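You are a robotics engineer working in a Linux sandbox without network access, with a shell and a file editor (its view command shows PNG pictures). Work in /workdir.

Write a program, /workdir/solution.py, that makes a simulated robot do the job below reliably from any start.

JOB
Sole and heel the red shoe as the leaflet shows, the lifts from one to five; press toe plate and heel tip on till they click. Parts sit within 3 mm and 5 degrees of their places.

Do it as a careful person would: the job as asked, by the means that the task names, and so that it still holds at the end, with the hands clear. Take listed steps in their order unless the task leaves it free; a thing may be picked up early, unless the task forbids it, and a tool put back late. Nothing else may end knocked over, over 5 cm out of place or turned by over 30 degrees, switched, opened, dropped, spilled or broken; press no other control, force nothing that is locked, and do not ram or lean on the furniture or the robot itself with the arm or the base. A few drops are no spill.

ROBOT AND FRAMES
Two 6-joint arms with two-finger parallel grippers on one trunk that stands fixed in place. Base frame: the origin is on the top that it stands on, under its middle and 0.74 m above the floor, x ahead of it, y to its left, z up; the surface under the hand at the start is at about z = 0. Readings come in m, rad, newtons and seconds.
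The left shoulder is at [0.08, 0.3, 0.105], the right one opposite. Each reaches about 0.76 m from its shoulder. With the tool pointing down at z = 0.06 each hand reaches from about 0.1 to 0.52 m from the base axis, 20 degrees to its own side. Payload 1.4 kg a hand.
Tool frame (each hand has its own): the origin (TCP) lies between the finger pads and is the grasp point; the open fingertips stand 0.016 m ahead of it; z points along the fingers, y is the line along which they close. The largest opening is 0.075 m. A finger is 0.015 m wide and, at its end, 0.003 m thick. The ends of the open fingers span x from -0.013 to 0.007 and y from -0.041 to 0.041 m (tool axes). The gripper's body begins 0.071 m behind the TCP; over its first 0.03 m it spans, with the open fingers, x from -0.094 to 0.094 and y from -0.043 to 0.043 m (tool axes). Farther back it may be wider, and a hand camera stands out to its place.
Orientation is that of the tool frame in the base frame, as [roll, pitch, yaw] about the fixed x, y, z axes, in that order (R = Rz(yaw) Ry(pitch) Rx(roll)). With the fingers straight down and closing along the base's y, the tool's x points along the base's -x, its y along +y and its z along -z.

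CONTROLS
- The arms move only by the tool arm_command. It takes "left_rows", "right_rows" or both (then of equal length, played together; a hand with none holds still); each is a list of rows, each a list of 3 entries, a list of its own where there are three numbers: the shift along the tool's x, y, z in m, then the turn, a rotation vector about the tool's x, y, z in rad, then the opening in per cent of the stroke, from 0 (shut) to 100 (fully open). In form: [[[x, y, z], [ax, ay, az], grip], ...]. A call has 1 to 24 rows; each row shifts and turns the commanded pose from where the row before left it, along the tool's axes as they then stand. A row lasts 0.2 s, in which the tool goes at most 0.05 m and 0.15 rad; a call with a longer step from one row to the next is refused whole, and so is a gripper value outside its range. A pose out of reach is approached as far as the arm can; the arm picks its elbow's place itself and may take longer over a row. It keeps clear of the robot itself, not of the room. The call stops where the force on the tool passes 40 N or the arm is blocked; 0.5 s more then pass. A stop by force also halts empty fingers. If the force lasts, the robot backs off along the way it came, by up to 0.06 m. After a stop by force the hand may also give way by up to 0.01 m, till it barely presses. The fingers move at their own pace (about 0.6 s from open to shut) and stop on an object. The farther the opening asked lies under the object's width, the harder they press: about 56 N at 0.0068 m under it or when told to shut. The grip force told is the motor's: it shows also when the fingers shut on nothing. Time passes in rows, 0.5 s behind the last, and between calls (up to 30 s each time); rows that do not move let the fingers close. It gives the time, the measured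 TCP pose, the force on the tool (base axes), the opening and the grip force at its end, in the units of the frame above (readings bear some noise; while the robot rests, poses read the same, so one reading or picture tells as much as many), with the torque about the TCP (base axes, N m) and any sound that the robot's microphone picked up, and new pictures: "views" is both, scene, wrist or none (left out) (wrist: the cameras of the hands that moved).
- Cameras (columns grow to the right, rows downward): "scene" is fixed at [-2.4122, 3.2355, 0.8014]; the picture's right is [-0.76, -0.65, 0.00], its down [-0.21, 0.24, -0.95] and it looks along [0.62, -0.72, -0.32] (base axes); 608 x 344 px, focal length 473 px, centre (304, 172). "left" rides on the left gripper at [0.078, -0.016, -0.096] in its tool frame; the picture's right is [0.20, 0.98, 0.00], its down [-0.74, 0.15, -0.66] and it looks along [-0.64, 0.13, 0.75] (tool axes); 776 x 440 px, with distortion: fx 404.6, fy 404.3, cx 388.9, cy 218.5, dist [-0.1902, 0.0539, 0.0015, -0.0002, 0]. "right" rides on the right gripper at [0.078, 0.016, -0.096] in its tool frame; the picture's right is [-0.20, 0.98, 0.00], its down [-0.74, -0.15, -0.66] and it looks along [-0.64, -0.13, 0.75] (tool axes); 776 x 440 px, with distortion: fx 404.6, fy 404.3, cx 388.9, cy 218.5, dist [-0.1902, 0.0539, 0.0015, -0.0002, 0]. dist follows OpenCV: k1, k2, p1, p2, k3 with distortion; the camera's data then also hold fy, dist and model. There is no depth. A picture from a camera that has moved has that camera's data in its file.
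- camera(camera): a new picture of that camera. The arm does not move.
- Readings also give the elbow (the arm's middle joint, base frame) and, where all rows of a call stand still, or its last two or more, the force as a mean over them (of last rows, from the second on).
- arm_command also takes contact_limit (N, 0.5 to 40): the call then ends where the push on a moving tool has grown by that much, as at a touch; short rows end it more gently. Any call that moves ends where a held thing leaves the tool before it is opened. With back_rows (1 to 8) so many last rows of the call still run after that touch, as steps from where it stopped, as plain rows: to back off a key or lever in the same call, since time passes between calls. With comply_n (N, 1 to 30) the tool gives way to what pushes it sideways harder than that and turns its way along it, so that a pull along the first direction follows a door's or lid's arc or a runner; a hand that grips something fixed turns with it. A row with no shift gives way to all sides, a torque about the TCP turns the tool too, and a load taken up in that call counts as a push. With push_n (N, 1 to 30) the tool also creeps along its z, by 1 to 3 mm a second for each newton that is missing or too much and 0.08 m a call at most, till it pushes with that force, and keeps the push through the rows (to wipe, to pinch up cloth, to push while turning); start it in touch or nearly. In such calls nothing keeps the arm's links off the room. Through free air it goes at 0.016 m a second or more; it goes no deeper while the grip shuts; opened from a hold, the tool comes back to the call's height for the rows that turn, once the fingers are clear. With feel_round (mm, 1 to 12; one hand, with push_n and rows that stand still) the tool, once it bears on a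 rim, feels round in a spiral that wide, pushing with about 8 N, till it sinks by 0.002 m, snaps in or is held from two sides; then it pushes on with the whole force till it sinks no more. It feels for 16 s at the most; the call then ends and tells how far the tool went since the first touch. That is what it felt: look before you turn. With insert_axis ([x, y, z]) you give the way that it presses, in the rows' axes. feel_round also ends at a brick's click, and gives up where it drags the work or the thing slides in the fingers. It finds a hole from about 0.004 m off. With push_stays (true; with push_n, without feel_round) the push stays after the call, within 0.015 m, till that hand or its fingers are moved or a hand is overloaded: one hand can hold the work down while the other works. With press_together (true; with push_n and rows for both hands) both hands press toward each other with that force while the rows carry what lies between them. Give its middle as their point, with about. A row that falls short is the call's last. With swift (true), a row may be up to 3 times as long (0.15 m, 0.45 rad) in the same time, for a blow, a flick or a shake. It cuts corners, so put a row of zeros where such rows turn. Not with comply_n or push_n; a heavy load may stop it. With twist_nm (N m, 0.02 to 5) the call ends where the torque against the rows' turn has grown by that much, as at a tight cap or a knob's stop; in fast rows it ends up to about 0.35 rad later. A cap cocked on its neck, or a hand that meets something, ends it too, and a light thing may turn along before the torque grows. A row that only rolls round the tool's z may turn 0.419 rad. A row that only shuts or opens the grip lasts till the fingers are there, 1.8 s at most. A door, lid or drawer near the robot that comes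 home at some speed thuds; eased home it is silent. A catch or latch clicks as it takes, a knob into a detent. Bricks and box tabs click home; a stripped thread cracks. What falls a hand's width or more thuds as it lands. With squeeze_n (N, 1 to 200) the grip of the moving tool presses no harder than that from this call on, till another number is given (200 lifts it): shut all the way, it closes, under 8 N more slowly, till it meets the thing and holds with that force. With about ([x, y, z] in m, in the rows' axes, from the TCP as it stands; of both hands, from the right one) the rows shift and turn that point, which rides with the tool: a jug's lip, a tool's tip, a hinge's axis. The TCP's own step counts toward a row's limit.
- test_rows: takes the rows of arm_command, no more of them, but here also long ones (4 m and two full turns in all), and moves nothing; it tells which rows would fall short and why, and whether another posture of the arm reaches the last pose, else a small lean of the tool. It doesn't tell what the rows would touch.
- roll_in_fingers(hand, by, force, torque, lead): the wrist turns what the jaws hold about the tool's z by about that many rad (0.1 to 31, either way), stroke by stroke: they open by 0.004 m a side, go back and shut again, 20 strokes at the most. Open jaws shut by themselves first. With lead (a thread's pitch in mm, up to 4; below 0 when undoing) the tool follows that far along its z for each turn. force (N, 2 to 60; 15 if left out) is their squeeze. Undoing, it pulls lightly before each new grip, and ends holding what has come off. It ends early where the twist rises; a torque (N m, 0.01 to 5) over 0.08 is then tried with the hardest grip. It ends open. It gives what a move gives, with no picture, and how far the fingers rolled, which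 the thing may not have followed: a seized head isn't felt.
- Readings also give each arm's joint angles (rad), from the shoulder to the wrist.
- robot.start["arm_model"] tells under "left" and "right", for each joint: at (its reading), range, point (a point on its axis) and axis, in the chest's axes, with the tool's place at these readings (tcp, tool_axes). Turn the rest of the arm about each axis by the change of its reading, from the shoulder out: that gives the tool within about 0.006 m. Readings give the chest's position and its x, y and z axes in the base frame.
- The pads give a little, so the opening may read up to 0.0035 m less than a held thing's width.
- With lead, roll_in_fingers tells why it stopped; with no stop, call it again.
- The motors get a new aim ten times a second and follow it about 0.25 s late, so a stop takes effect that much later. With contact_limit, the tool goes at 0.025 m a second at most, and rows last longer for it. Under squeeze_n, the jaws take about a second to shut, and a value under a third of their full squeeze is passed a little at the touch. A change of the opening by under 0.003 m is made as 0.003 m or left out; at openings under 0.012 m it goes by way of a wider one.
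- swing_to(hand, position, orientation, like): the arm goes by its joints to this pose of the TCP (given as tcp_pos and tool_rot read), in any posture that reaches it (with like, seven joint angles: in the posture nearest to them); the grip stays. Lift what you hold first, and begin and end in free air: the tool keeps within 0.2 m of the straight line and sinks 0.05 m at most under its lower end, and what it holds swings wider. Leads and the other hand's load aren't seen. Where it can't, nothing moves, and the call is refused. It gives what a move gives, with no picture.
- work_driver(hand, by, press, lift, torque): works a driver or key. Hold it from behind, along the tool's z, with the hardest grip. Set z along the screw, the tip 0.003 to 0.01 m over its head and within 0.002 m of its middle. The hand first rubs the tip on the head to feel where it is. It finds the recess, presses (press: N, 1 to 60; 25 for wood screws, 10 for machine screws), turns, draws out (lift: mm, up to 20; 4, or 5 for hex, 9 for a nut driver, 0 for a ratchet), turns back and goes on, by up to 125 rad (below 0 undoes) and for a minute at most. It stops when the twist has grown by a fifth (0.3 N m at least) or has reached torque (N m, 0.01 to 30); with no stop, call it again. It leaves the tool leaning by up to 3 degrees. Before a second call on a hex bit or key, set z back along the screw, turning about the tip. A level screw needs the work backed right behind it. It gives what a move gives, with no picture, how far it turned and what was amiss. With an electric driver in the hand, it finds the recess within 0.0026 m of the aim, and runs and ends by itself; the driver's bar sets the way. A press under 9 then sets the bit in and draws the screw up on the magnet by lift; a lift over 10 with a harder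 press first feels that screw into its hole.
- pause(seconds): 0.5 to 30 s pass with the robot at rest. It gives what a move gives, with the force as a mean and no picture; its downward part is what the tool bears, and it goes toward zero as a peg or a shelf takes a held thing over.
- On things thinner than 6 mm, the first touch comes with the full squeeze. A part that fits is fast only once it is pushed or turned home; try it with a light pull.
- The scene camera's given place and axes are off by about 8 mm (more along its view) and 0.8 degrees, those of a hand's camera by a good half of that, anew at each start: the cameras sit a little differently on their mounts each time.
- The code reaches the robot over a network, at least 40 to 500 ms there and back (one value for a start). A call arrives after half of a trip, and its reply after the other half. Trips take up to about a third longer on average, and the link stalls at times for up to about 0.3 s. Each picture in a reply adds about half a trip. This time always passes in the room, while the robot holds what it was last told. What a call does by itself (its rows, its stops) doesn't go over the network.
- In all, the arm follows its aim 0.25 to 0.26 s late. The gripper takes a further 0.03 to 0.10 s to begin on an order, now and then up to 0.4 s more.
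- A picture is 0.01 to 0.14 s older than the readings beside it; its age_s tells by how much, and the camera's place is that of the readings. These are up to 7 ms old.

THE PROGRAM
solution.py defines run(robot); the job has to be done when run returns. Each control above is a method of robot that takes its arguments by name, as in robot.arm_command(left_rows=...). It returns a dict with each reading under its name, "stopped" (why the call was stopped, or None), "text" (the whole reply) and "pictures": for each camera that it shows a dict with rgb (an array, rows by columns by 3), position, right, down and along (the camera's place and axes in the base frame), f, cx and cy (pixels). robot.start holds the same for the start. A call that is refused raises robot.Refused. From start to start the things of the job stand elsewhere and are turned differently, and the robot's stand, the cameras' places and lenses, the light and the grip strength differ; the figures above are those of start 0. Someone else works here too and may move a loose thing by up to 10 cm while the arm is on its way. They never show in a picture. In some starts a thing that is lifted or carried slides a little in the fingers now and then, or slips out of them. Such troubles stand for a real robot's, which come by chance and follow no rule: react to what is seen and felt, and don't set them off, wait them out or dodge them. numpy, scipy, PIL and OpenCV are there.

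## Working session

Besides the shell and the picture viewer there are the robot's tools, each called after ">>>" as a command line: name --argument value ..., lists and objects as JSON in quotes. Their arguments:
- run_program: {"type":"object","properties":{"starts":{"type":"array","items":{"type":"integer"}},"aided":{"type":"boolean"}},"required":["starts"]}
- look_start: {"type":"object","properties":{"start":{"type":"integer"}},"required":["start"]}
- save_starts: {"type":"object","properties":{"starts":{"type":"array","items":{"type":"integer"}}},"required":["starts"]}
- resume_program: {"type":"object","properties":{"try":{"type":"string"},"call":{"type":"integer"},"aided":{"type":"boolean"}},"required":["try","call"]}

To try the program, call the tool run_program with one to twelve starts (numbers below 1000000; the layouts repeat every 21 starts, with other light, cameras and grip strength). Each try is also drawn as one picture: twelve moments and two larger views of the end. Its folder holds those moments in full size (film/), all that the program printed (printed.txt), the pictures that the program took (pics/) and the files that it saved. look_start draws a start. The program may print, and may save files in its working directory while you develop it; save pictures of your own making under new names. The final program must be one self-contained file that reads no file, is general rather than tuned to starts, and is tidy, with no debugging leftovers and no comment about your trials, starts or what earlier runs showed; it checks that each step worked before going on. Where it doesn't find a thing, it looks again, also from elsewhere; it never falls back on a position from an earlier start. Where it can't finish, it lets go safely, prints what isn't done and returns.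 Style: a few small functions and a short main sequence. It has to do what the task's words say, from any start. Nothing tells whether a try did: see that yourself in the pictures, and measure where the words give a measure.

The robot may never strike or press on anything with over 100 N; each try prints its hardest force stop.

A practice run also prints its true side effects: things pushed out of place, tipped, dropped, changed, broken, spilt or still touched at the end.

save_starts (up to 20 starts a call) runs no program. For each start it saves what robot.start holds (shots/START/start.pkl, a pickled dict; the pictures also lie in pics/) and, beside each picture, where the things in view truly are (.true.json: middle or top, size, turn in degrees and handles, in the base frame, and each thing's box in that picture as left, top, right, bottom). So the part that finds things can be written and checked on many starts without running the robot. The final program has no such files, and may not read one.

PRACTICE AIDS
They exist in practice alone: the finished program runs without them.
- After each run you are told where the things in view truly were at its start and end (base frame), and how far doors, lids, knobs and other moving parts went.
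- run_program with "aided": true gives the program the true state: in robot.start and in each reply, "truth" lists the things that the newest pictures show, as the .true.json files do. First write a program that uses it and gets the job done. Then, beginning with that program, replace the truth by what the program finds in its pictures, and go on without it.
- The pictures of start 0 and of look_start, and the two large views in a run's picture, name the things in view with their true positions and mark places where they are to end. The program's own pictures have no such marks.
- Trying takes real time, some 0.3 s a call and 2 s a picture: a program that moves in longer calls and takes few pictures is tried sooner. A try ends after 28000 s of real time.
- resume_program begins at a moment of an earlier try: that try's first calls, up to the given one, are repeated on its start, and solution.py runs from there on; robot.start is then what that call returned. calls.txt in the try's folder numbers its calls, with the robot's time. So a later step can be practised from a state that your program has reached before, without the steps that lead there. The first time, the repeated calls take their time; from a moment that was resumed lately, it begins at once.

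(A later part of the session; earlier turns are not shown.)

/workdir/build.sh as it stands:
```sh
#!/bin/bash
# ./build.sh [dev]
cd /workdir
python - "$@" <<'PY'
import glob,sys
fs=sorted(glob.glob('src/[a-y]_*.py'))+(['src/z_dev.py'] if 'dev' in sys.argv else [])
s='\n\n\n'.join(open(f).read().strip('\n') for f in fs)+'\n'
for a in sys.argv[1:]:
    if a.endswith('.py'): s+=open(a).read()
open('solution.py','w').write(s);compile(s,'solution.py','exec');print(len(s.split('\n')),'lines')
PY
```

```bash
cd /workdir; kill -- -$(cat /tmp/bash_jobs.1000/9c2a37650346/pid) 2>/dev/null; ./build.sh; cp solution.py solution_v2.py; cat src/a_geom.py src/d_arm.py src/f_route.py
```

```text
1746 lines
"""Sole and heel the red shoe.

The hand cameras fit edge models of the shoe, the parts and the fingers. All sightings together calibrate the
arms as the work goes on. The left hand sets every part; the right hand brings it those that it cannot reach.
"""
from collections import Counter, namedtuple
from contextlib import suppress
from functools import lru_cache
from itertools import combinations, product
from types import SimpleNamespace

import cv2
import numpy as np
from scipy.linalg import block_diag
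from scipy.spatial import ConvexHull
from scipy.spatial.transform import Rotation

MM, DEG = 1e-3, np.pi / 180
inv, norm = np.linalg.inv, np.linalg.norm


class Failed(Exception):
    """A step that could not be done."""


class Missed(Failed):
    """A step went wrong in a way that another try can make good."""


# ---------------------------------------------------------------- poses

def pose(shift=(0, 0, 0), turn=(0, 0, 0)):
    """A 4 x 4 pose from a shift and a rotation vector."""
    T = np.eye(4)
    T[:3, :3] = cv2.Rodrigues(np.array(turn, float))[0]
    T[:3, 3] = shift
    return T


def exp(v):
    return pose(v[:3], v[3:])


def log(T):
    R = T[:3, :3]
    sine = np.array([R[2, 1] - R[1, 2], R[0, 2] - R[2, 0], R[1, 0] - R[0, 1]]) / 2
    angle = np.arctan2(norm(sine), (R.trace() - 1) / 2)
    return np.r_[T[:3, 3], angle * unit(sine) if angle < 3 else Rotation.from_matrix(R).as_rotvec()]


def adjoint(T):
    """Carries a small motion from the frame T into the frame that T is given in."""
    (x, y, z), A = T[:3, 3], np.zeros((6, 6))
    A[:3, :3] = A[3:, 3:] = T[:3, :3]
    A[:3, 3:] = np.array([[0, -z, y], [z, 0, -x], [-y, x, 0]]) @ T[:3, :3]
    return A


def apply(T, points):
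    return points @ T[:3, :3].T + T[:3, 3]


def unit(v):
    return v / np.maximum(norm(v, axis=-1, keepdims=True), 1e-12)


def level(place, yaw):
    return pose(place, (0, 0, yaw))


def up(height):
    return pose((0, 0, height))


def heading(T):
    return np.arctan2(T[1, 0], T[0, 0])


def tilt(T):
    return np.arccos(np.clip(T[2, 2], -1, 1))


def pointing(yaw, lean):
    """The tool pointing down, its camera facing along yaw and its fingers leaning forward by lean."""
    return level((0, 0, 0), yaw) @ pose(turn=(0, np.pi - lean, 0))


def spread(shift, turn):
    """Six sizes of a motion, from mm and degrees."""
    return np.r_[np.broadcast_to(shift, 3) * MM, np.broadcast_to(turn, 3) * DEG]
# ---------------------------------------------------------------- arms

def camera_pose(picture):
    axes = np.transpose([picture[key] for key in ("right", "down", "along")])
    return pose(picture["position"], Rotation.from_matrix(axes).as_rotvec())


class Arm:
    """One arm. Poses of its tool are true ones: the readings put right by the calibration."""

    MASSES = np.array([0, 0, 1.15, 0.73, 0.22, 0.4, 0.7])
    SOFTNESS = np.array([0, 0.04, 0.03, 0.7, 0.8, 0.29]) * DEG
    PLAY = np.array([0.08, 0.03, 0.01, 0.01, 0.045, 0.055]) * DEG

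    def __init__(self, robot, hand):
        self.robot, self.hand, start = robot, hand, robot.start
        model = start["arm_model"][hand]
        self.moving = np.ptp(model["range"], axis=1) > 0.1
        self.at, self.limits, points, axes = (np.array(model[key])[self.moving] for key in ("at", "range", "point", "axis"))
        self.limits[0] = -1.45, 1.45
        self.points, self.axes = points + start["chest position"], unit(axes)
        turn = Rotation.from_matrix(np.transpose(model["tool_axes"])).as_rotvec()
        self.home = pose(np.add(model["tcp"], start["chest position"]), turn)
        self.base, self.offsets, self.flange, self.local = np.eye(4), np.zeros(6), np.eye(4), np.eye(4)
        self.q, self.slack, self.opening = None, np.zeros(6), 100
        self.held, self.grasp, self.grasps, self.span = None, None, [], 0
        self.heard, self.bias = "", np.eye(4)
        self.read(start)
        self.aim = self.reading
        self.mount = self.told_mount = inv(self.reading) @ camera_pose(start["pictures"][hand])

    def chain(self, q):
        """The tool's pose, the joints' twists, the torques of the arm's weight and the joints' places."""
        T, axes, points = np.eye(4), [], []
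        for axis, point, angle in zip(self.axes, self.points, q - self.at):
            axes.append(T[:3, :3] @ axis)
            points.append(apply(T, point))
            joint = pose(turn=axis * angle)
            joint[:3, 3] = point - joint[:3, :3] @ point
            T = T @ joint
        T, axes, points = T @ self.home, np.array(axes), np.array(points)
        levers = np.r_[points, [apply(T, np.array([0.01, 0, -0.1]))]] - points[:, None]
        moments = (np.triu(np.tile(self.MASSES, (6, 1)))[:, :, None] * levers).sum(1)
        torques = 9.81 * (axes[:, 1] * moments[:, 0] - axes[:, 0] * moments[:, 1])
        return T, np.c_[np.cross(points, axes), axes].T, torques, points

    def joints(self, T, q):
        """The joint angles near q that give a pose; None where there are none."""
        for _ in range(22):
            now, twists, *_ = self.chain(q)
            miss = log(inv(now) @ T)
            if np.abs(miss).max() < 1e-5:
                return q
            J = adjoint(inv(now)) @ twists
            step = np.linalg.solve(J.T @ J + 1e-6 * np.eye(6), J.T @ miss)
            q = q + step * min(1, 0.4 / np.abs(step).max())
        return None

    def read(self, reply):
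        told = {key[len(self.hand) + 1:]: value for key, value in reply.items() if key.startswith(self.hand)}
        self.force, self.width = np.array(told["ft_force"]), told["grip_width"]
        turn = Rotation.from_euler("xyz", told["tool_rot"]).as_rotvec()
        self.told = pose(told["tcp_pos"], turn)
        self.stand(self.told @ self.bias, np.array(told["joint angles"])[self.moving])

    def stand(self, reading, angles):
        """Take in a reading of the tool's pose, and reckon how the joints bend and where they stand in their play."""
        q = self.joints(reading, angles)
        q = angles if q is None else q
        self.slack = (self.slack - (q - (q if self.q is None else self.q))).clip(-self.PLAY, self.PLAY)
        self.reading, self.q, self.bent = reading, q, q + self.slack + self.SOFTNESS * self.chain(q)[2]

    def tool(self, q=None):
        """The tool's true pose, now or at other joint readings."""
        bent = self.bent if q is None else q + self.SOFTNESS * self.chain(q)[2]
        return self.base @ self.chain(bent + self.offsets)[0] @ self.flange @ self.local

    def camera(self):
        return self.tool() @ self.mount

    def solve(self, T, q):
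        """The joint readings at which the tool truly stands at T; None where there are none."""
        q = self.joints(inv(self.base) @ T @ inv(self.flange @ self.local), q)
        return None if q is None else q - self.offsets - self.SOFTNESS * self.chain(q - self.offsets)[2]

    def nearest(self, T, spare=0.015):
        """The joint readings for T, cut back to the joints' limits."""
        for seed in self.at, self.q:
            q = self.solve(T, seed)
            if q is not None:
                return q.clip(self.limits[:, 0] + spare, self.limits[:, 1] - spare)
        raise Missed(f"The {self.hand} hand cannot reach a place.")

    def margin(self, T):
        """How far the joints stay from their limits with the tool at T."""
        q = self.solve(T, self.at)
        return -1 if q is None else min((q - self.limits[:, 0]).min(), (self.limits[:, 1] - q).min())

    def forearm(self, T):
        """Points along the forearm and the wrist with the tool at T."""
        q = self.solve(T, self.at)
        if q is None:
            return np.zeros((0, 3))
        reading, _, _, points = self.chain(q)
        return apply(T @ inv(reading), np.r_[np.linspace(points[2], points[3], 7), np.linspace(points[3], points[4], 3)])

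    def reaches(self, *poses):
        """Whether the arm can go through these poses without meeting itself."""
        way = [self.aim] + [self.chain(self.nearest(T))[0] for T in poses]
        return "fall short" not in self.robot.test_rows(**{self.hand + "_rows": self.rows(way)})["text"]

    def rows(self, way):
        steps = [log(inv(a) @ b) for a, b in zip(way, way[1:])]
        return [[step[:3].tolist(), step[3:].tolist(), self.opening] for step in steps]

    def send(self, rows, **options):
        """Play the rows; tell whether they ran to their end."""
        for first in range(0, len(rows), 24):
            reply = self.robot.arm_command(**{self.hand + "_rows": rows[first:first + 24]}, views="none", **options)
            self.read(reply)
            self.heard += str(reply.get("heard", ""))
            stopped = reply["stopped"] or any("out of reach" in key for key in reply)
            self.aim = self.reading if stopped else self.aim
            if self.held and self.width < self.span - 9 * MM:
                raise Missed(f"The {self.held.name} slipped from the fingers.")
            if stopped:
                return False
        return True

    def follow(self, way, **options):
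        """Go along poses as they read."""
        self.aim = way[-1]
        return self.send(self.rows(way), **options)

    def swing(self, *stations, pace=0.03):
        """Go by the joints through the stations."""
        way = [self.chain(self.q)[0]]
        for a, b in zip((self.q, *stations), stations):
            fine = [self.chain(q)[0] for q in np.linspace(a, b, 9)]
            steps = np.array([log(inv(A) @ B) for A, B in zip(fine, fine[1:])])
            count = int(8 * max(norm(steps[:, :3], axis=1).max() / pace, norm(steps[:, 3:], axis=1).max() / 0.13)) + 1
            way += [self.chain(q)[0] for q in np.linspace(a, b, count + 1)[1:]]
        return self.follow(way)

    def line(self, start, end, pace, **options):
        step = log(inv(start) @ end)
        count = int(max(norm(step[:3]) / pace, norm(step[3:]) / 0.08)) + 1
        return self.follow([start @ exp(step * t) for t in np.linspace(0, 1, count + 1)], **options)

    def go(self, T, gain=0.7, pace=0.01, **options):
        """Go straight to a pose, making up the given share of what the last move fell short by."""
        q = self.nearest(T)
        q = q - (self.slack + self.q - q).clip(-self.PLAY, self.PLAY)
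        return self.line(self.aim @ exp(gain * log(inv(self.aim) @ self.reading)), self.chain(q)[0], pace, **options)

    def shift(self, by, pace=0.01, **options):
        """Shift the commanded pose, which may lie beyond a touch."""
        turn = self.aim[:3, :3] @ self.tool()[:3, :3].T
        return self.line(self.aim, pose(turn @ by) @ self.aim, pace, **options)

    def open(self, width, **options):
        """Set the opening of the fingers."""
        self.opening = float(np.clip(100 * width / 0.075, 0, 100))
        self.send([[[0, 0, 0], [0, 0, 0], self.opening]] * 2, **options)

    def press(self, force, along=(0, 0, 0)):
        """Push straight down with a force, standing still or going along a shift."""
        turn, count = self.tool()[:3, :3], 7 + int(norm(along) / 0.004)
        rows = [[(along @ turn / count).tolist(), [0, 0, 0], self.opening]] * count
        self.send(rows, push_n=force, insert_axis=(-turn[2]).tolist())
        self.aim = self.reading

    def picture(self):
        picture = self.robot.camera(camera=self.hand)["pictures"][self.hand]
        self.stand(camera_pose(picture) @ inv(self.told_mount), self.q)
        self.bias = inv(self.told) @ self.reading
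        return View(picture)
# ---------------------------------------------------------------- ways through free air

def clearance(world, arm, T, width=None, spare=None):
    """About how much more room than they need the arm at T and what it holds have, leaving out the spared part."""
    points, need = hand_points(round(arm.width if width is None else width, 3))
    if arm.held and arm.held is not spare:
        load = apply(arm.grasp, arm.held.shape.points[::3])
        points, need = np.r_[points, load], np.r_[need, [1.5 * MM] * len(load)]
    forearm = arm.forearm(T)
    points, need = np.r_[apply(T, points), forearm], np.r_[need, np.linspace(0.04, 0.058, len(forearm))]
    return (np.minimum(points[:, 2], world.distances(points, spare)) - need).min()


def tucked(q):
    """The posture drawn in and raised, in which the arm swings over everything."""
    return np.r_[np.clip(q[0], -1, 1), -0.32, 1.714, 1.429, np.pi / 2, q[5]]


def resting(arm):
    """The posture in which an arm waits; the left one turns aside, as the right one comes far over."""
    return tucked(arm.at) - (0.5 * (arm.hand == "left"), 0, 0, 0, 0, 0)


def room(world, arm, stations):
    """The least clearance on the way through the stations."""
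    return min(clearance(world, arm, arm.tool(a + t ** 1.5 * (b - a)))
               for a, b in zip(stations, stations[1:]) for t in np.linspace(0, 1, 13)[1:])


def way_out(world, arm, q):
    """Stations from q to the tucked posture that keep clear of things."""
    T, ways = arm.tool(q), [[q, tucked(q)]]
    wanted = min(0.015, clearance(world, arm, T))
    for shift in [(0, 0, 0.03), (-0.04, 0, 0.02), (0, 0.04, 0.03), (0, 0.07, 0.06), (-0.07, 0, 0.02), (0, -0.05, 0.04)]:
        if room(world, arm, ways[-1]) >= wanted:
            return ways[-1]
        if arm.margin(pose(shift) @ T) > -0.3:
            aside = arm.nearest(pose(shift) @ T, 0.04)
            ways.append([q, aside, tucked(aside)])
    return max(ways, key=lambda way: room(world, arm, way))


def route(world, arm, q, least):
    """Stations to q. The arm draws in by the least share or more, till it crosses high enough and clear of things."""
    if not least and norm(log(inv(arm.tool()) @ arm.tool(q)) / spread(120, 50)) < 1 and room(world, arm, [arm.q, q]) > 0.012:
        return [q]
    out, back = way_out(world, arm, arm.q), way_out(world, arm, q)
    for share in np.linspace(least, 1, 6):
        ends = [way[-2] + share * (way[-1] - way[-2]) for way in (out, back)]
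        x, _, z = np.transpose([arm.tool(between)[:3, 3] for between in np.linspace(*ends, 7)])
        if x.max() < 0.38 and z.min() > 0.075 and room(world, arm, [ends[0], np.mean(ends, 0), ends[1]]) > 0.02:
            break
    return out[1:-1] + ends + back[-2::-1]


def travel(world, arm, T=None):
    """Go to a pose through free air, or with none to the resting posture."""
    q = resting(arm) if T is None else arm.nearest(T, 0.04)
    if not any(arm.swing(*route(world, arm, q, least)) for least in (0, 1)):
        raise Missed(f"The {arm.hand} arm did not get through.")


def gaze(world, arm, target, yaw, distance):
    """Bring a place into the camera's view, keeping short of the backdrop of leaflets; tell whether that can be done."""
    for farther, lean in product((0, 0.03, 0.06), np.arange(0, 36, 4) * DEG):
        sight = apply(arm.mount, (distance + farther) * unit(np.array([0, -0.17, 1])))
        T = pose(target) @ pointing(yaw, lean) @ pose(-sight)
        free = T[2, 3] > 0.075 and BACKDROP.distances(apply(T, hand_points(0.075)[0])).min() > 0
        if free and arm.margin(T) > 0.08 and clearance(world, arm, T) > 0.012:
            try:
                travel(world, arm, T)
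            except Missed:
                return False
            return True
    return False
```

```bash
cd /workdir; sed -n 1,300p src/g_job.py
```

```text
# ---------------------------------------------------------------- getting ready

def find_shoe(world):
    arm = world.left
    for pan in (0.4, 0.7, 0.1, 1.0, 0.55, -0.2):
        arm.swing(tucked(np.r_[pan, arm.at[1:5], pan]))
        if world.spot_shoe(arm):
            return
    raise Failed("the red shoe is not to be seen")


def view_shoe(world, arm, along, yaw, distance):
    """Look at a place along the shoe from one side."""
    shoe = world.shoe.pose
    if gaze(world, arm, apply(shoe, np.array([along, 0, 0.015])), heading(shoe) + yaw * DEG, distance):
        world.look(arm)


def calibrate(world):
    """Fit the cameras to the fingers, find the shoe and look at it from all sides that the work needs."""
    for arm in world.arms:
        for _ in range(3):
            travel(world, arm)
            if world.fit_fingers(arm):
                break
            arm.shift((0, 0, -0.03))
        else:
            raise Failed(f"the {arm.hand} camera does not show the fingers")
    find_shoe(world)
    left, right = world.arms
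    for side in (0.05, 90, 0.21), (0.13, 60, 0.2), (0.06, 20, 0.22), (0.07, 130, 0.2):
        view_shoe(world, left, *side)
    for part, lean in (TOE_PLATE, 28), (LIFTS[0], 15), (SOLE, -18):
        travel(world, left, up(0.05) @ world.seat(part) @ part.grip(lean * DEG).pose)
        world.look(left)
    travel(world, left)
    for side in (0.14, 140, 0.23), (0.12, 110, 0.22), (0.15, 170, 0.21):
        view_shoe(world, right, *side)
    travel(world, right)


# ---------------------------------------------------------------- finding and taking parts

def use(world, arm):
    """Rest the other arm, out of this one's way."""
    other = world.other(arm)
    if np.abs(other.q - resting(other)).max() > 0.1:
        travel(world, other)


OPEN_TABLE = (0.2, 0.1)
SURVEY = [(0.26, 0), (0.31, 20), (0.19, 25), (0.37, 28), (0.27, 55), (0.41, 8), (0.18, -10), (0.38, 55), (0.3, -28),
          (0.17, 65), (0.3, 76), (0.2, -50)]


def outward(arm, point):
    return np.arctan2(*(point - arm.points[0])[1::-1])


def confirm(world, part, turns=(20, -20, 50, -50)):
    """Look at a part where it is expected, from a side where a mere drawing does not pass. Gives the arm that saw it."""
    mark = world.places[part]
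    point = mark.pose[:3, 3]
    arm, yaw, distance = world.left, heading(world.shoe.pose) + 60 * DEG, 0.17
    if point[2] < 0.1:
        arm = world.nearer(point)[0]
        yaw, distance = outward(arm, point), 0.21
    use(world, arm)
    for turn in turns:
        if gaze(world, arm, point, yaw + turn * DEG, distance):
            fit = world.look(arm)[1].get(mark)
            if fit and fit.support > 0.6 and fit.weakest > 0.3 and fit.share > 0.5:
                return arm
    world.forget(part)
    return None


def seek(world, part):
    """Look around for a part, first where it was last. Gives the side of it that is seen."""
    hint = world.last.get(part.name, (world.right if part in HEEL_PARTS else world.left).points[0] + (0.26, 0, 0))
    stops = [(arm, arm.points[0] * (1, 1, 0) + reach * np.array([np.cos(pan), np.sin(pan), 0]), 0)
             for arm in world.arms for reach, pan in np.array(SURVEY) * (1, DEG)]
    if part.name in world.last:
        stops += [(world.left, apply(world.shoe.pose, np.array([along, 0, 0.03])), 0) for along in (0.03, 0.15)]
        stops += [(world.nearer(hint)[0], hint * (1, 1, 0), turn) for turn in (25, -25)]
    stops.sort(key=lambda stop: norm((stop[1] - hint)[:2]))
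    for arm, point, turn in stops + [(arm, point, 35) for arm, point, _ in stops]:
        use(world, arm)
        if gaze(world, arm, point, outward(arm, point) + turn * DEG, 0.26):
            votes = Counter()
            lost, side = part.name in world.last, world.spot(arm, part, votes)
            if side and (arm := confirm(world, side)) and lost:
                side = world.spot(arm, part, votes) or side
                confirm(world, side, (-35, 55, -10, 20))
            if side in world.places:
                world.lay_out(side)
                return side
    raise Failed(f"the {part.name} is not to be seen")


def ease(world, arm, part, T, width, ample=MM):
    """How freely the hand stands at T and comes down to it: over 0 it can, and at 1 there is ample room."""
    score = 1
    for height, give in (0, 0), (0.015, 0), (0.045, 0.3):
        if score > 0:
            score = min(score, (arm.margin(up(height) @ T) + give) / 0.07 - 1)
    for height, wanted in (0.0025, MM), (0.015, ample), (0.03, ample), (0.045, ample):
        if score > 0:
            score = min(score, clearance(world, arm, up(height) @ T, width, part) / wanted)
    return score


def gets_down(arm, T):
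    """Whether the arm can come down to T and a little beyond without meeting the robot itself."""
    return arm.reaches(up(0.02) @ T, pose((-0.004, 0, -0.003)) @ T)


def setting_grips(world, part):
    """The grips in which the left hand can set a part, the best first."""
    over = up(part.entry + 3 * MM) @ world.seat(part)
    return sorted((grip for grip in part.setting_grips() if world.left.margin(over @ grip.pose) > 0.07),
                  key=lambda grip: world.left.margin(over @ grip.pose) < 0.13)


def options(world, part):
    """Groups of grips with their arm, the best first, and whether the part can be set in them."""
    arms = world.nearer(world.places[part].pose[:3, 3])
    if arms[0] is world.left and part.side > 0:
        yield world.left, setting_grips(world, part), True
    ways = product(arms, (0, 7, -7, 13, -13, 20, -20), range(len(part.holds)), (0, np.pi))
    for arm, cant, hold, turn in sorted(ways, key=lambda way: part.pointed(way[2])):
        yield arm, [part.grip(lean * DEG, cant * DEG, hold, turn) for lean in (15, 25, 5, -5, -15, 35, -25)], False


def choose_grip(world, part):
    """The arm, grip and opening to take a part with, and whether it can then be set without a new grip."""
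    rest = world.rest(part)
    for arm, grips, direct in options(world, part):
        grips = [grip for grip in grips
                 if all(norm(log(inv(T) @ rest @ grip.pose) / spread(8, 9)) > 1 for T in world.blocked)]
        for gap in 12 * MM, 6 * MM:
            eases = [ease(world, arm, part, rest @ grip.pose, min(grip.width + gap, 0.075)) for grip in grips]
            for k in np.argsort(np.negative(eases), kind="stable"):
                if eases[k] > 0 and gets_down(arm, rest @ grips[k].pose):
                    return arm, grips[k], min(grips[k].width + gap, 0.075), direct
    return None


def lift(world, arm):
    """Draw the hand straight up till it is clear."""
    T = arm.tool()
    height = next((h for h in (0.02, 0.035) if clearance(world, arm, up(h) @ T) > 0.004), 0.05)
    arm.go(up(height) @ T, gain=0)


def approach(world, arm, part, grip, opening):
    """Bring the open fingers down round a part, looking on the way. Where they bear on the table they ease off."""
    mark, raised = world.places[part], 0
    wide = min(clearance(world, arm, up(h) @ mark.pose @ grip.pose, 0.075, part) for h in (0.015, 0.045)) > 0.004
    arm.open(0.075 if wide else opening)
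    travel(world, arm, up(0.045) @ mark.pose @ grip.pose)
    for step, height in enumerate((0.015, 0.006, 0, 0, 0, 0, 0, 0)):
        if mark not in world.look(arm)[1]:
            world.forget(part)
            raise Missed(f"The {part.name} is not where it was.")
        T = mark.pose @ grip.pose
        if arm.force[2] > 7 and arm.tool()[2, 3] < T[2, 3] + 2 * MM:
            arm.press(1)
            raised = max(0, arm.tool()[2, 3] - T[2, 3])
        T = up(raised) @ T
        if np.abs(log(inv(arm.tool()) @ T) / spread((1.2, 1.2, 0.6), 1.5)).max() < max(1, step - 4):
            return
        if step == 1:
            arm.open(opening)
        if not arm.go(up(height) @ T, gain=0.7 if step else 1, contact_limit=12) and arm.tool()[2, 3] > T[2, 3] + 2.5 * MM:
            break
    world.blocked.append(T)
    raise Missed(f"Something is in the hand's way at the {part.name}.")


def shut(arm, part, T, grip):
    """Shut the fingers on a part at T; tell whether they hold it."""
    arm.open(0, squeeze_n=10 if part.black else 200)
    if abs(arm.width - grip.width) < 5 * MM:
        grasp = inv(arm.tool()) @ T
        arm.held, arm.span, arm.grasp = part, grip.width, pose((0, -(grasp @ grip.hold)[1, 3], 0)) @ grasp
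        arm.grasps = [arm.grasp]
    return arm.held is part


def pick(world, arm, part, grip, opening):
    """Take a part from where it lies."""
    use(world, arm)
    approach(world, arm, part, grip, opening)
    if not shut(arm, part, world.places[part].pose, grip):
        world.blocked.append(arm.tool())
        raise Missed(f"The fingers missed the {part.name}.")
    world.blocked, world.stock = [], [other for other in world.stock if other is not part]
    del world.places[part]
    lift(world, arm)
    world.look(arm)


def let_go(world, arm):
    """Open the fingers a little and draw them up; expect the part where it was."""
    part, T = arm.held, arm.tool() @ arm.grasp
    arm.held = None
    arm.open(arm.width + 8 * MM)
    lift(world, arm)
    arm.open(0.075)
    return T


def handiness(world, part, rest):
    """How freely the hands could take a part that lay at rest, from 0 to 1."""
    grips = [part.grip(lean * DEG, 0, hold, turn)
             for lean, hold, turn in product((5, 15, 25), range(len(part.holds)), (0, np.pi))]
    score, arm, grip = max(((ease(world, arm, part, rest @ grip.pose, grip.width + 12 * MM, 8 * MM), arm, grip)
                            for arm, grip in product(world.arms, grips)), key=lambda way: way[0])
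    return score if score > 0 and gets_down(arm, rest @ grip.pose) else 0


def drags(world, part):
    """Shifts that meet nothing, else that only brush a low edge; short ones by a board, and none away behind the shoe.

    The best make the part handy, or take it toward the open table or off what it leans on."""
    def merit(shift):
        way = norm((T[:3, 3] + shift)[:2] - OPEN_TABLE)
        return 0.2 * handiness(world, part, pose(shift) @ T) + shift @ T[:3, 2] - way - norm(shift) / 4

    T = world.rest(part)
    outline = apply(up(0.003) @ T, part.shape.points[::4])
    tight = min(world.distances(outline, part).min(), 0) - MM
    lengths = (0.03, 0.06, 0.09) if world.board_gaps(part, T).min() > 3 * MM else (0.03,)
    shifts = np.array([length * level((0, 0, 0), yaw * DEG)[:3, 0] for length, yaw in product(lengths, range(0, 360, 20))])
    shifts = shifts[shifts[:, 0] < max(0.011, world.shoe.pose[0, 3] - T[0, 3])]
    gaps = np.array([world.distances(np.vstack([outline + t * shift for t in np.arange(1, 10) / 9]), part).min()
                     for shift in shifts])
    return sorted(shifts[gaps > (tight if gaps.max() > tight else tight - 4 * MM)], key=merit, reverse=True)[:18]


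def touches(world, part):
    """Poses, leaning this way and that, in which shut fingertips rest on top of a part; near its middle first."""
    T, rng = world.rest(part), np.random.default_rng(len(world.shots))
    inner, tips = apply(T @ up(-part.thick / 2), part.face), np.array(list(product((7, -3.8), (-2.8, 2.8), [16]))) * MM
    for inward in np.linspace(0.8, -1.2, 2500).clip(0):
        spot = np.average(rng.choice(inner, 2), 0, rng.random(2))
        column = spot + inward * (inner.mean(0) - spot) + np.outer(np.arange(-20, 60), (0, 0, MM))
        within = column[part.shape.distances(apply(inv(T), column)) < 0]
        if len(within):
            turn = pointing(rng.uniform(-np.pi, np.pi), 58 * DEG * rng.random() ** 0.6) @ level((0, 0, 0), rng.uniform(0, 6.3))
            yield pose(within[-1]) @ turn @ pose(-tips[apply(turn, tips)[:, 2].argmin()])


def choose_stroke(world, part):
    """The arm, the first pose of its fingertips and the shift for dragging a part."""
    def fits(T):
        return arm.margin(T) > 0.07 and clearance(world, arm, up(0.004) @ T, 0, part) > spare

    def behind(T, way):
        """Rubber does not follow fingertips that press on it, so they come down behind it."""
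        far = ((apply(T, np.array([0, 0, 0.016])) - outline) @ way).max() + 0.012
        return pose(-far * way - (0, 0, part.thick)) @ T

    shifts, outline, stroke = drags(world, part), apply(world.rest(part), part.shape.points), None
    for spare in 2 * MM, -1.5 * MM:
        for T, arm in product(touches(world, part), world.arms):
            if shifts and norm(T[:3, 3] - arm.points[0]) < 0.57 and all(fits(T @ up(-back)) for back in (0, 0.025, 0.05)):
                for k, shift in enumerate(shifts):
                    start = behind(T, unit(shift)) if part.black else T
                    end = pose(shift) @ start
                    way = [start @ up(-0.05), start, pose(shift / 2) @ start, end, end @ up(-0.04)]
                    if all(map(fits, way[::-1])) and arm.reaches(*way):
                        shifts, stroke = shifts[:k], (arm, start, shift)
                        break
        if stroke:
            return stroke
    raise Failed(f"the {part.name} lies out of reach")


def rake(world, part):
    """Drag a part that cannot be gripped where it lies, pressing lightly with shut fingertips."""
    (arm, T, shift), mark = choose_stroke(world, part), world.places[part]
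    touch = inv(mark.pose) @ T
    use(world, arm)
    arm.open(0, squeeze_n=10)
    travel(world, arm, up(0.008) @ T @ up(-0.05))
    for back in 0.025, 0.005, 0:
        world.look(arm)
        arm.go(up(0.006) @ mark.pose @ touch @ up(-back), contact_limit=12)
    arm.press(5)
    if arm.tool()[2, 3] < (mark.pose @ touch)[2, 3] + 5 * MM:
        arm.press(6, shift + 0.008 * unit(shift))
    clear = up(0.012) @ arm.tool()
    for back in 0, 0, 0.04:
        arm.go(clear @ up(-back), gain=1)
    world.forget(part)
    world.last[part.name] = mark.pose[:3, 3] + shift
    travel(world, arm)
    arm.open(0.075)
```

```bash
cd /workdir; sed -n 301,610p src/g_job.py
```

```text
def check_board(world, part):
    """See whether the board of a part still stands where it did, by the next part on it."""
    for other in world.stock:
        if other.board is part.board and other.name != part.name:
            return world.lay_out(locate(world, other))


def berths(world, lying):
    """Poses for a thing with these points on the bare table, from between the arms outward."""
    grid = product(np.arange(0.14, 0.42, 0.02), np.arange(-0.22, 0.56, 0.02))
    for place in sorted(grid, key=lambda place: norm(np.subtract(place, OPEN_TABLE))):
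        if world.distances(np.array([[*place, 0.005]])) > 0.02:
            poses = [level((*place, 0), yaw) for yaw in np.arange(0, 360, 20) * DEG]
            yield from (T for T in poses if world.distances(apply(T, lying)).min() > 0.015)


def choose_berth(world, arm):
    """The tool's pose for laying the held part down where the left hand then takes it best."""
    part, grips = arm.held, (setting_grips(world, arm.held) or arm.held.setting_grips())[:2]
    tool = part.lying @ inv(arm.grasp)
    excess = max(0., np.pi - tilt(tool) - 33 * DEG)
    tool = pose(turn=excess * unit(np.cross([0, 0, 1], tool[:3, 2]))) @ tool
    points = apply(tool, np.r_[hand_points(round(arm.width, 3))[0], apply(arm.grasp, part.shape.points)])
    tool, best, chosen = up(-points[:, 2].min()) @ tool, 0, None
    for k, T in enumerate(berths(world, apply(part.lying, part.shape.points[::4]))):
        score = ease(world, arm, part, T @ tool, arm.width + 8 * MM, 8 * MM)
        if score > best:
            taking = max(ease(world, world.left, part, T @ part.lying @ grip.pose, grip.width + 12 * MM, 8 * MM)
                         for grip in grips)
            score = min(score, max(taking, 0.01))
        if score > best and arm.reaches(up(0.04) @ T @ tool, T @ tool):
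            best, chosen = score, T @ tool
        if best > max(1 - (k + 1) / 400, 0.01 * (k < 1000)):
            break
    if chosen is None:
        raise Failed(f"there is no room to lay the {part.name} down")
    return chosen


def set_down(world, arm):
    """Lay the held part on the table."""
    use(world, arm)
    part, T = arm.held, choose_berth(world, arm)
    travel(world, arm, up(0.04) @ T)
    world.look(arm)
    arm.go(up(0.008) @ T, gain=1)
    arm.shift((0, 0, -0.016), pace=0.002, contact_limit=5)
    world.place(part, let_go(world, arm))
    world.look(arm)


def choose_meeting(world, giver, taker):
    """The giver's pose for holding its part up between the arms, and the taker's grip on the part's other side."""
    part, tool = giver.held.other, inv(giver.grasp @ giver.held.overturned())
    grips = [part.grip(lean * DEG, 0, hold, turn) for lean, hold, turn in product((5, 20), range(len(part.holds)), (0, np.pi))]
    grips = [grip for grip in grips if finger_shape(giver.width).distances(
        apply(inv(tool) @ up(-0.004) @ grip.pose, hand_points(round(grip.width, 3))[0])).min() > 0.005]
    places = [level((0.25, 0, 0.28), yaw * DEG) @ pose(turn=(-np.sign(taker.points[0, 1]) * np.pi / 2, 0, 0))
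              @ pose(turn=(0, 0, roll * DEG)) for yaw, roll in product((0, -20, 20), range(0, 360, 20))]
    places = [T for T in places if giver.margin(T @ tool) > 0.1 and clearance(world, giver, T @ tool) > 0.01]
    choices = [(min(giver.margin(T @ tool), taker.margin(T @ grip.pose), taker.margin(T @ up(0.06) @ grip.pose)), T, grip)
               for T, grip in product(places, grips) if clearance(world, taker, T @ grip.pose) > 0.01]
    margin, T, grip = max(choices, key=lambda choice: choice[0], default=(0, None, None))
    if margin < 0.1:
        raise Missed(f"The hands cannot pass the {part.name} in this grip.")
    return T @ tool, grip


def turn_over(world, giver):
    """Pass the held part to the other hand, which takes it from its other side. Gives that arm."""
    taker, part = world.other(giver), giver.held.other
    T, grip = choose_meeting(world, giver, taker)
    travel(world, giver, T)
    world.place(part, giver.tool() @ giver.grasp @ giver.held.overturned(), 3, 2)
    mark = world.places[part]
    away = 0.06 * mark.pose[:3, 2]
    try:
        travel(world, taker, pose(away) @ mark.pose @ grip.pose)
        for height in 0.025, 0.008, -0.002, -0.002:
            world.look(taker)
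            taker.go(mark.pose @ up(height) @ grip.pose, contact_limit=10)
    finally:
        del world.places[part]
    if not shut(taker, part, mark.pose, grip):
        taker.open(0.075)
        taker.shift(away)
        raise Missed(f"The fingers missed the {part.name}.")
    giver.held = None
    giver.open(0.075)
    giver.shift(-away)
    taker.shift(away)
    return taker


# ---------------------------------------------------------------- setting parts

def miss(world, part, T):
    """How far a part at T lies beside its seat, how far over it at its pins, and how far over or under it anywhere."""
    points = np.r_[part.pins[:2], part.face]
    off = apply(inv(world.seat(part)) @ T, points) - points
    return norm(off[:, :2], axis=1).max(), off[:2, 2].max(), np.abs(off[:, 2]).max()


def align(world, part, aim, turns, **options):
    """Bring the held part to a pose relative to its seat, looking after each move; tell how it misses the seat."""
    arm = world.left
    for _ in range(turns):
        arm.go(world.seat(part) @ aim @ inv(arm.grasp), **options)
        world.look(arm)
        beside, _, over = miss(world, part, arm.tool() @ arm.grasp @ inv(aim))
        if (beside < 0.6 * MM and over < 1.3 * MM) or arm.force[2] > 15:
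            break
    return miss(world, part, arm.tool() @ arm.grasp)


def thread(world, part):
    """Get the held part on to its pins, trying a little to each side if it stops on them; press it on if it clicks."""
    presses = 0
    for x, y in np.array([(0, 0), (0, 0), (0, 1), (0, -1), (1, 0), (-1, 0), (0, 2), (0, -2)]) * 0.8 * MM:
        align(world, part, pose((x, y, part.entry + 0.002)), 7)
        world.left.heard = ""
        _, height, _ = align(world, part, pose((x, y, part.entry - 0.004)), 1, gain=0.3, pace=0.002)
        if height < part.entry - (1.2 if part.clicks else 2.2) * MM:
            if not part.clicks or click(world.left):
                return True
            presses += 1
        align(world, part, up(part.entry + 0.006), 1, gain=0.3)
        if presses == 2:
            break
    return False


def click(arm):
    """Press down ever harder till a click is heard, then ease off; tell whether there was one."""
    for force in 14, 22, 30:
        if "snap" not in arm.heard:
            arm.press(force)
    arm.press(2)
    return "snap" in arm.heard


def lower(world, part):
    """Lower the held part the rest of the way, anew while it is seen to stop on a rim; then take the load off the hand."""
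    for attempt in range(3):
        hover = up(part.rim + (2 + attempt) * MM)
        align(world, part, hover, 1, gain=0.3, pace=0.004, contact_limit=12)
        if part not in LIFTS:
            align(world, part, hover, 3, contact_limit=12)
        beside, _, over = align(world, part, up(part.rim / 4), 1, gain=0.3, pace=0.002)
        if part in LIFTS or over < 0.75 * part.rim or beside < (0.7 + 0.15 * attempt) * MM:
            break
    for _ in range(4):
        if world.left.force[2] > 8:
            world.left.shift((0, 0, MM))


def insert(world, part):
    """Bring the held part over its seat, lower it on to it and let it go; tell whether it is home."""
    arm = world.left
    travel(world, arm, up(part.entry + 0.018) @ world.seat(part) @ inv(arm.grasp))
    world.look(arm)
    align(world, part, up(part.entry + 0.006), 1, gain=1)
    if part is HEEL_TIP:
        arm.open(0, squeeze_n=200)
        world.look(arm)
    if part is not CORK and not thread(world, part):
        set_down(world, arm)
        world.forget(part)
        return False
    if not part.clicks:
        lower(world, part)
    let_go(world, arm)
    return inspect(world, part) or part.clicks or nudge(world, part)


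def inspect(world, part):
    """Tell whether a part that was just let go sits in its seat; if not, expect it where it seems to be."""
    arm = world.left
    view = world.snap(arm)
    whole = Shape().add(world.shoe.shape, np.eye(4)).add(part.shape, part.seat)
    fit = view.track(whole, inv(arm.camera()) @ world.shoe.pose, 2 * world.doubt(arm, world.shoe))
    if fit.support > 0.55:
        world.note(arm, {world.shoe: fit})
    fit, _ = view.check(part.shape, inv(arm.camera()) @ world.seat(part), spread((0.5, 0.5, 0.3), (0.3, 0.3, 1)), spread(2, 4))
    world.place(part, arm.camera() @ fit.pose, 3)
    return fit.support > 0.55 and seated(world, part)


def seated(world, part):
    beside, _, over = miss(world, part, world.places[part].pose)
    return beside < 2 * MM and over < 1.5 * MM


def sweep(world, part, hold):
    """Close the fingers gently over the hollow, so that a part which hangs on its rim drops in."""
    arm, rim = world.left, up(part.rim) @ world.seat(part)
    grips = [part.grip(lean * DEG, 0, hold, turn) for lean, turn in product((15, -15, 25, -25), (0, np.pi))]
    grip = max(grips, key=lambda grip: ease(world, arm, part, rim @ grip.pose, grip.width + 12 * MM))
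    del world.places[part]
    travel(world, arm, up(0.025) @ rim @ grip.pose)
    arm.open(grip.width + 12 * MM)
    for height in 0.008, 0.002, 0, 0:
        world.look(arm)
        arm.go(up(height) @ rim @ grip.pose, pace=0.003, contact_limit=8)
    arm.open(grip.width - 5 * MM, squeeze_n=10)
    arm.open(grip.width + 8 * MM)
    lift(world, arm)
    arm.open(0.075)


def nudge(world, part):
    """Work a part that lies askew on the rim of its hollow into it; tell whether it is home."""
    for hold in (1, 0) if part in (SHANK, CORK) else ():
        beside, _, over = miss(world, part, world.places[part].pose)
        if beside > 5 * MM or over > 7 * MM:
            break
        sweep(world, part, hold)
        if inspect(world, part):
            return True
    return False


def locate(world, part):
    """The side of a part that lies up, once it has been seen where it is."""
    for side in part, part.other:
        if side in world.places and confirm(world, side):
            return side
    return seek(world, part)


def advance(world, part):
    """Find the part and take the next step with it; tell whether it is home."""
    side = locate(world, part)
    if side is part and ((seated(world, part) and not part.clicks) or nudge(world, part)):
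        return True
    choice = choose_grip(world, side)
    if not choice:
        rake(world, side)
        check_board(world, part)
        return False
    arm, grip, opening, direct = choice
    pick(world, arm, side, grip, opening)
    if direct:
        return insert(world, part)
    set_down(world, arm if side is part else turn_over(world, arm))
    return False


def recover(world):
    """After a miss or a slip: lay down what is still held, note where to look for the rest, and get the hands clear."""
    for arm in world.arms:
        if arm.held and arm.width > 2 * MM:
            arm.grasps, arm.span = [], arm.width
            with suppress(Failed):
                set_down(world, arm)
        if arm.held:
            world.last[arm.held.name], arm.held = (arm.tool() @ arm.grasp)[:3, 3], None
        if clearance(world, arm, arm.tool()) < 0.012:
            if not arm.opening:
                arm.open(arm.width + 8 * MM)
            lift(world, arm)
        arm.open(0.075)


def fit_part(world, part):
    for _ in range(20):
        try:
            if advance(world, part):
                return world.join(part)
        except Missed as trouble:
            print(trouble)
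            recover(world)
    raise Failed(f"the {part.name} could not be set")


def review(world):
    """Look at the finished shoe once more: the parts that close it must still sit in their seats."""
    world.loose = [TOE_PLATE, HEEL_TIP]
    for side in (0.1, 90, 0.23), (0.13, 60, 0.21), (0.06, 110, 0.21):
        view_shoe(world, world.left, *side)
        world.loose = [part for part in world.loose if not inspect(world, part)]
        if not world.loose:
            return
    raise Failed("a last look does not show every part in its seat")


def run(robot):
    world = World(robot)
    try:
        calibrate(world)
        locate(world, LIFTS[0])
        for part in PARTS:
            fit_part(world, part)
        review(world)
    except (Failed, robot.Refused) as trouble:
        print(f"Stopped: {trouble}. Not done: {', '.join(part.name for part in world.loose)}.")
    with suppress(Failed, robot.Refused):
        recover(world)
        for arm in world.arms:
            travel(world, arm)
```

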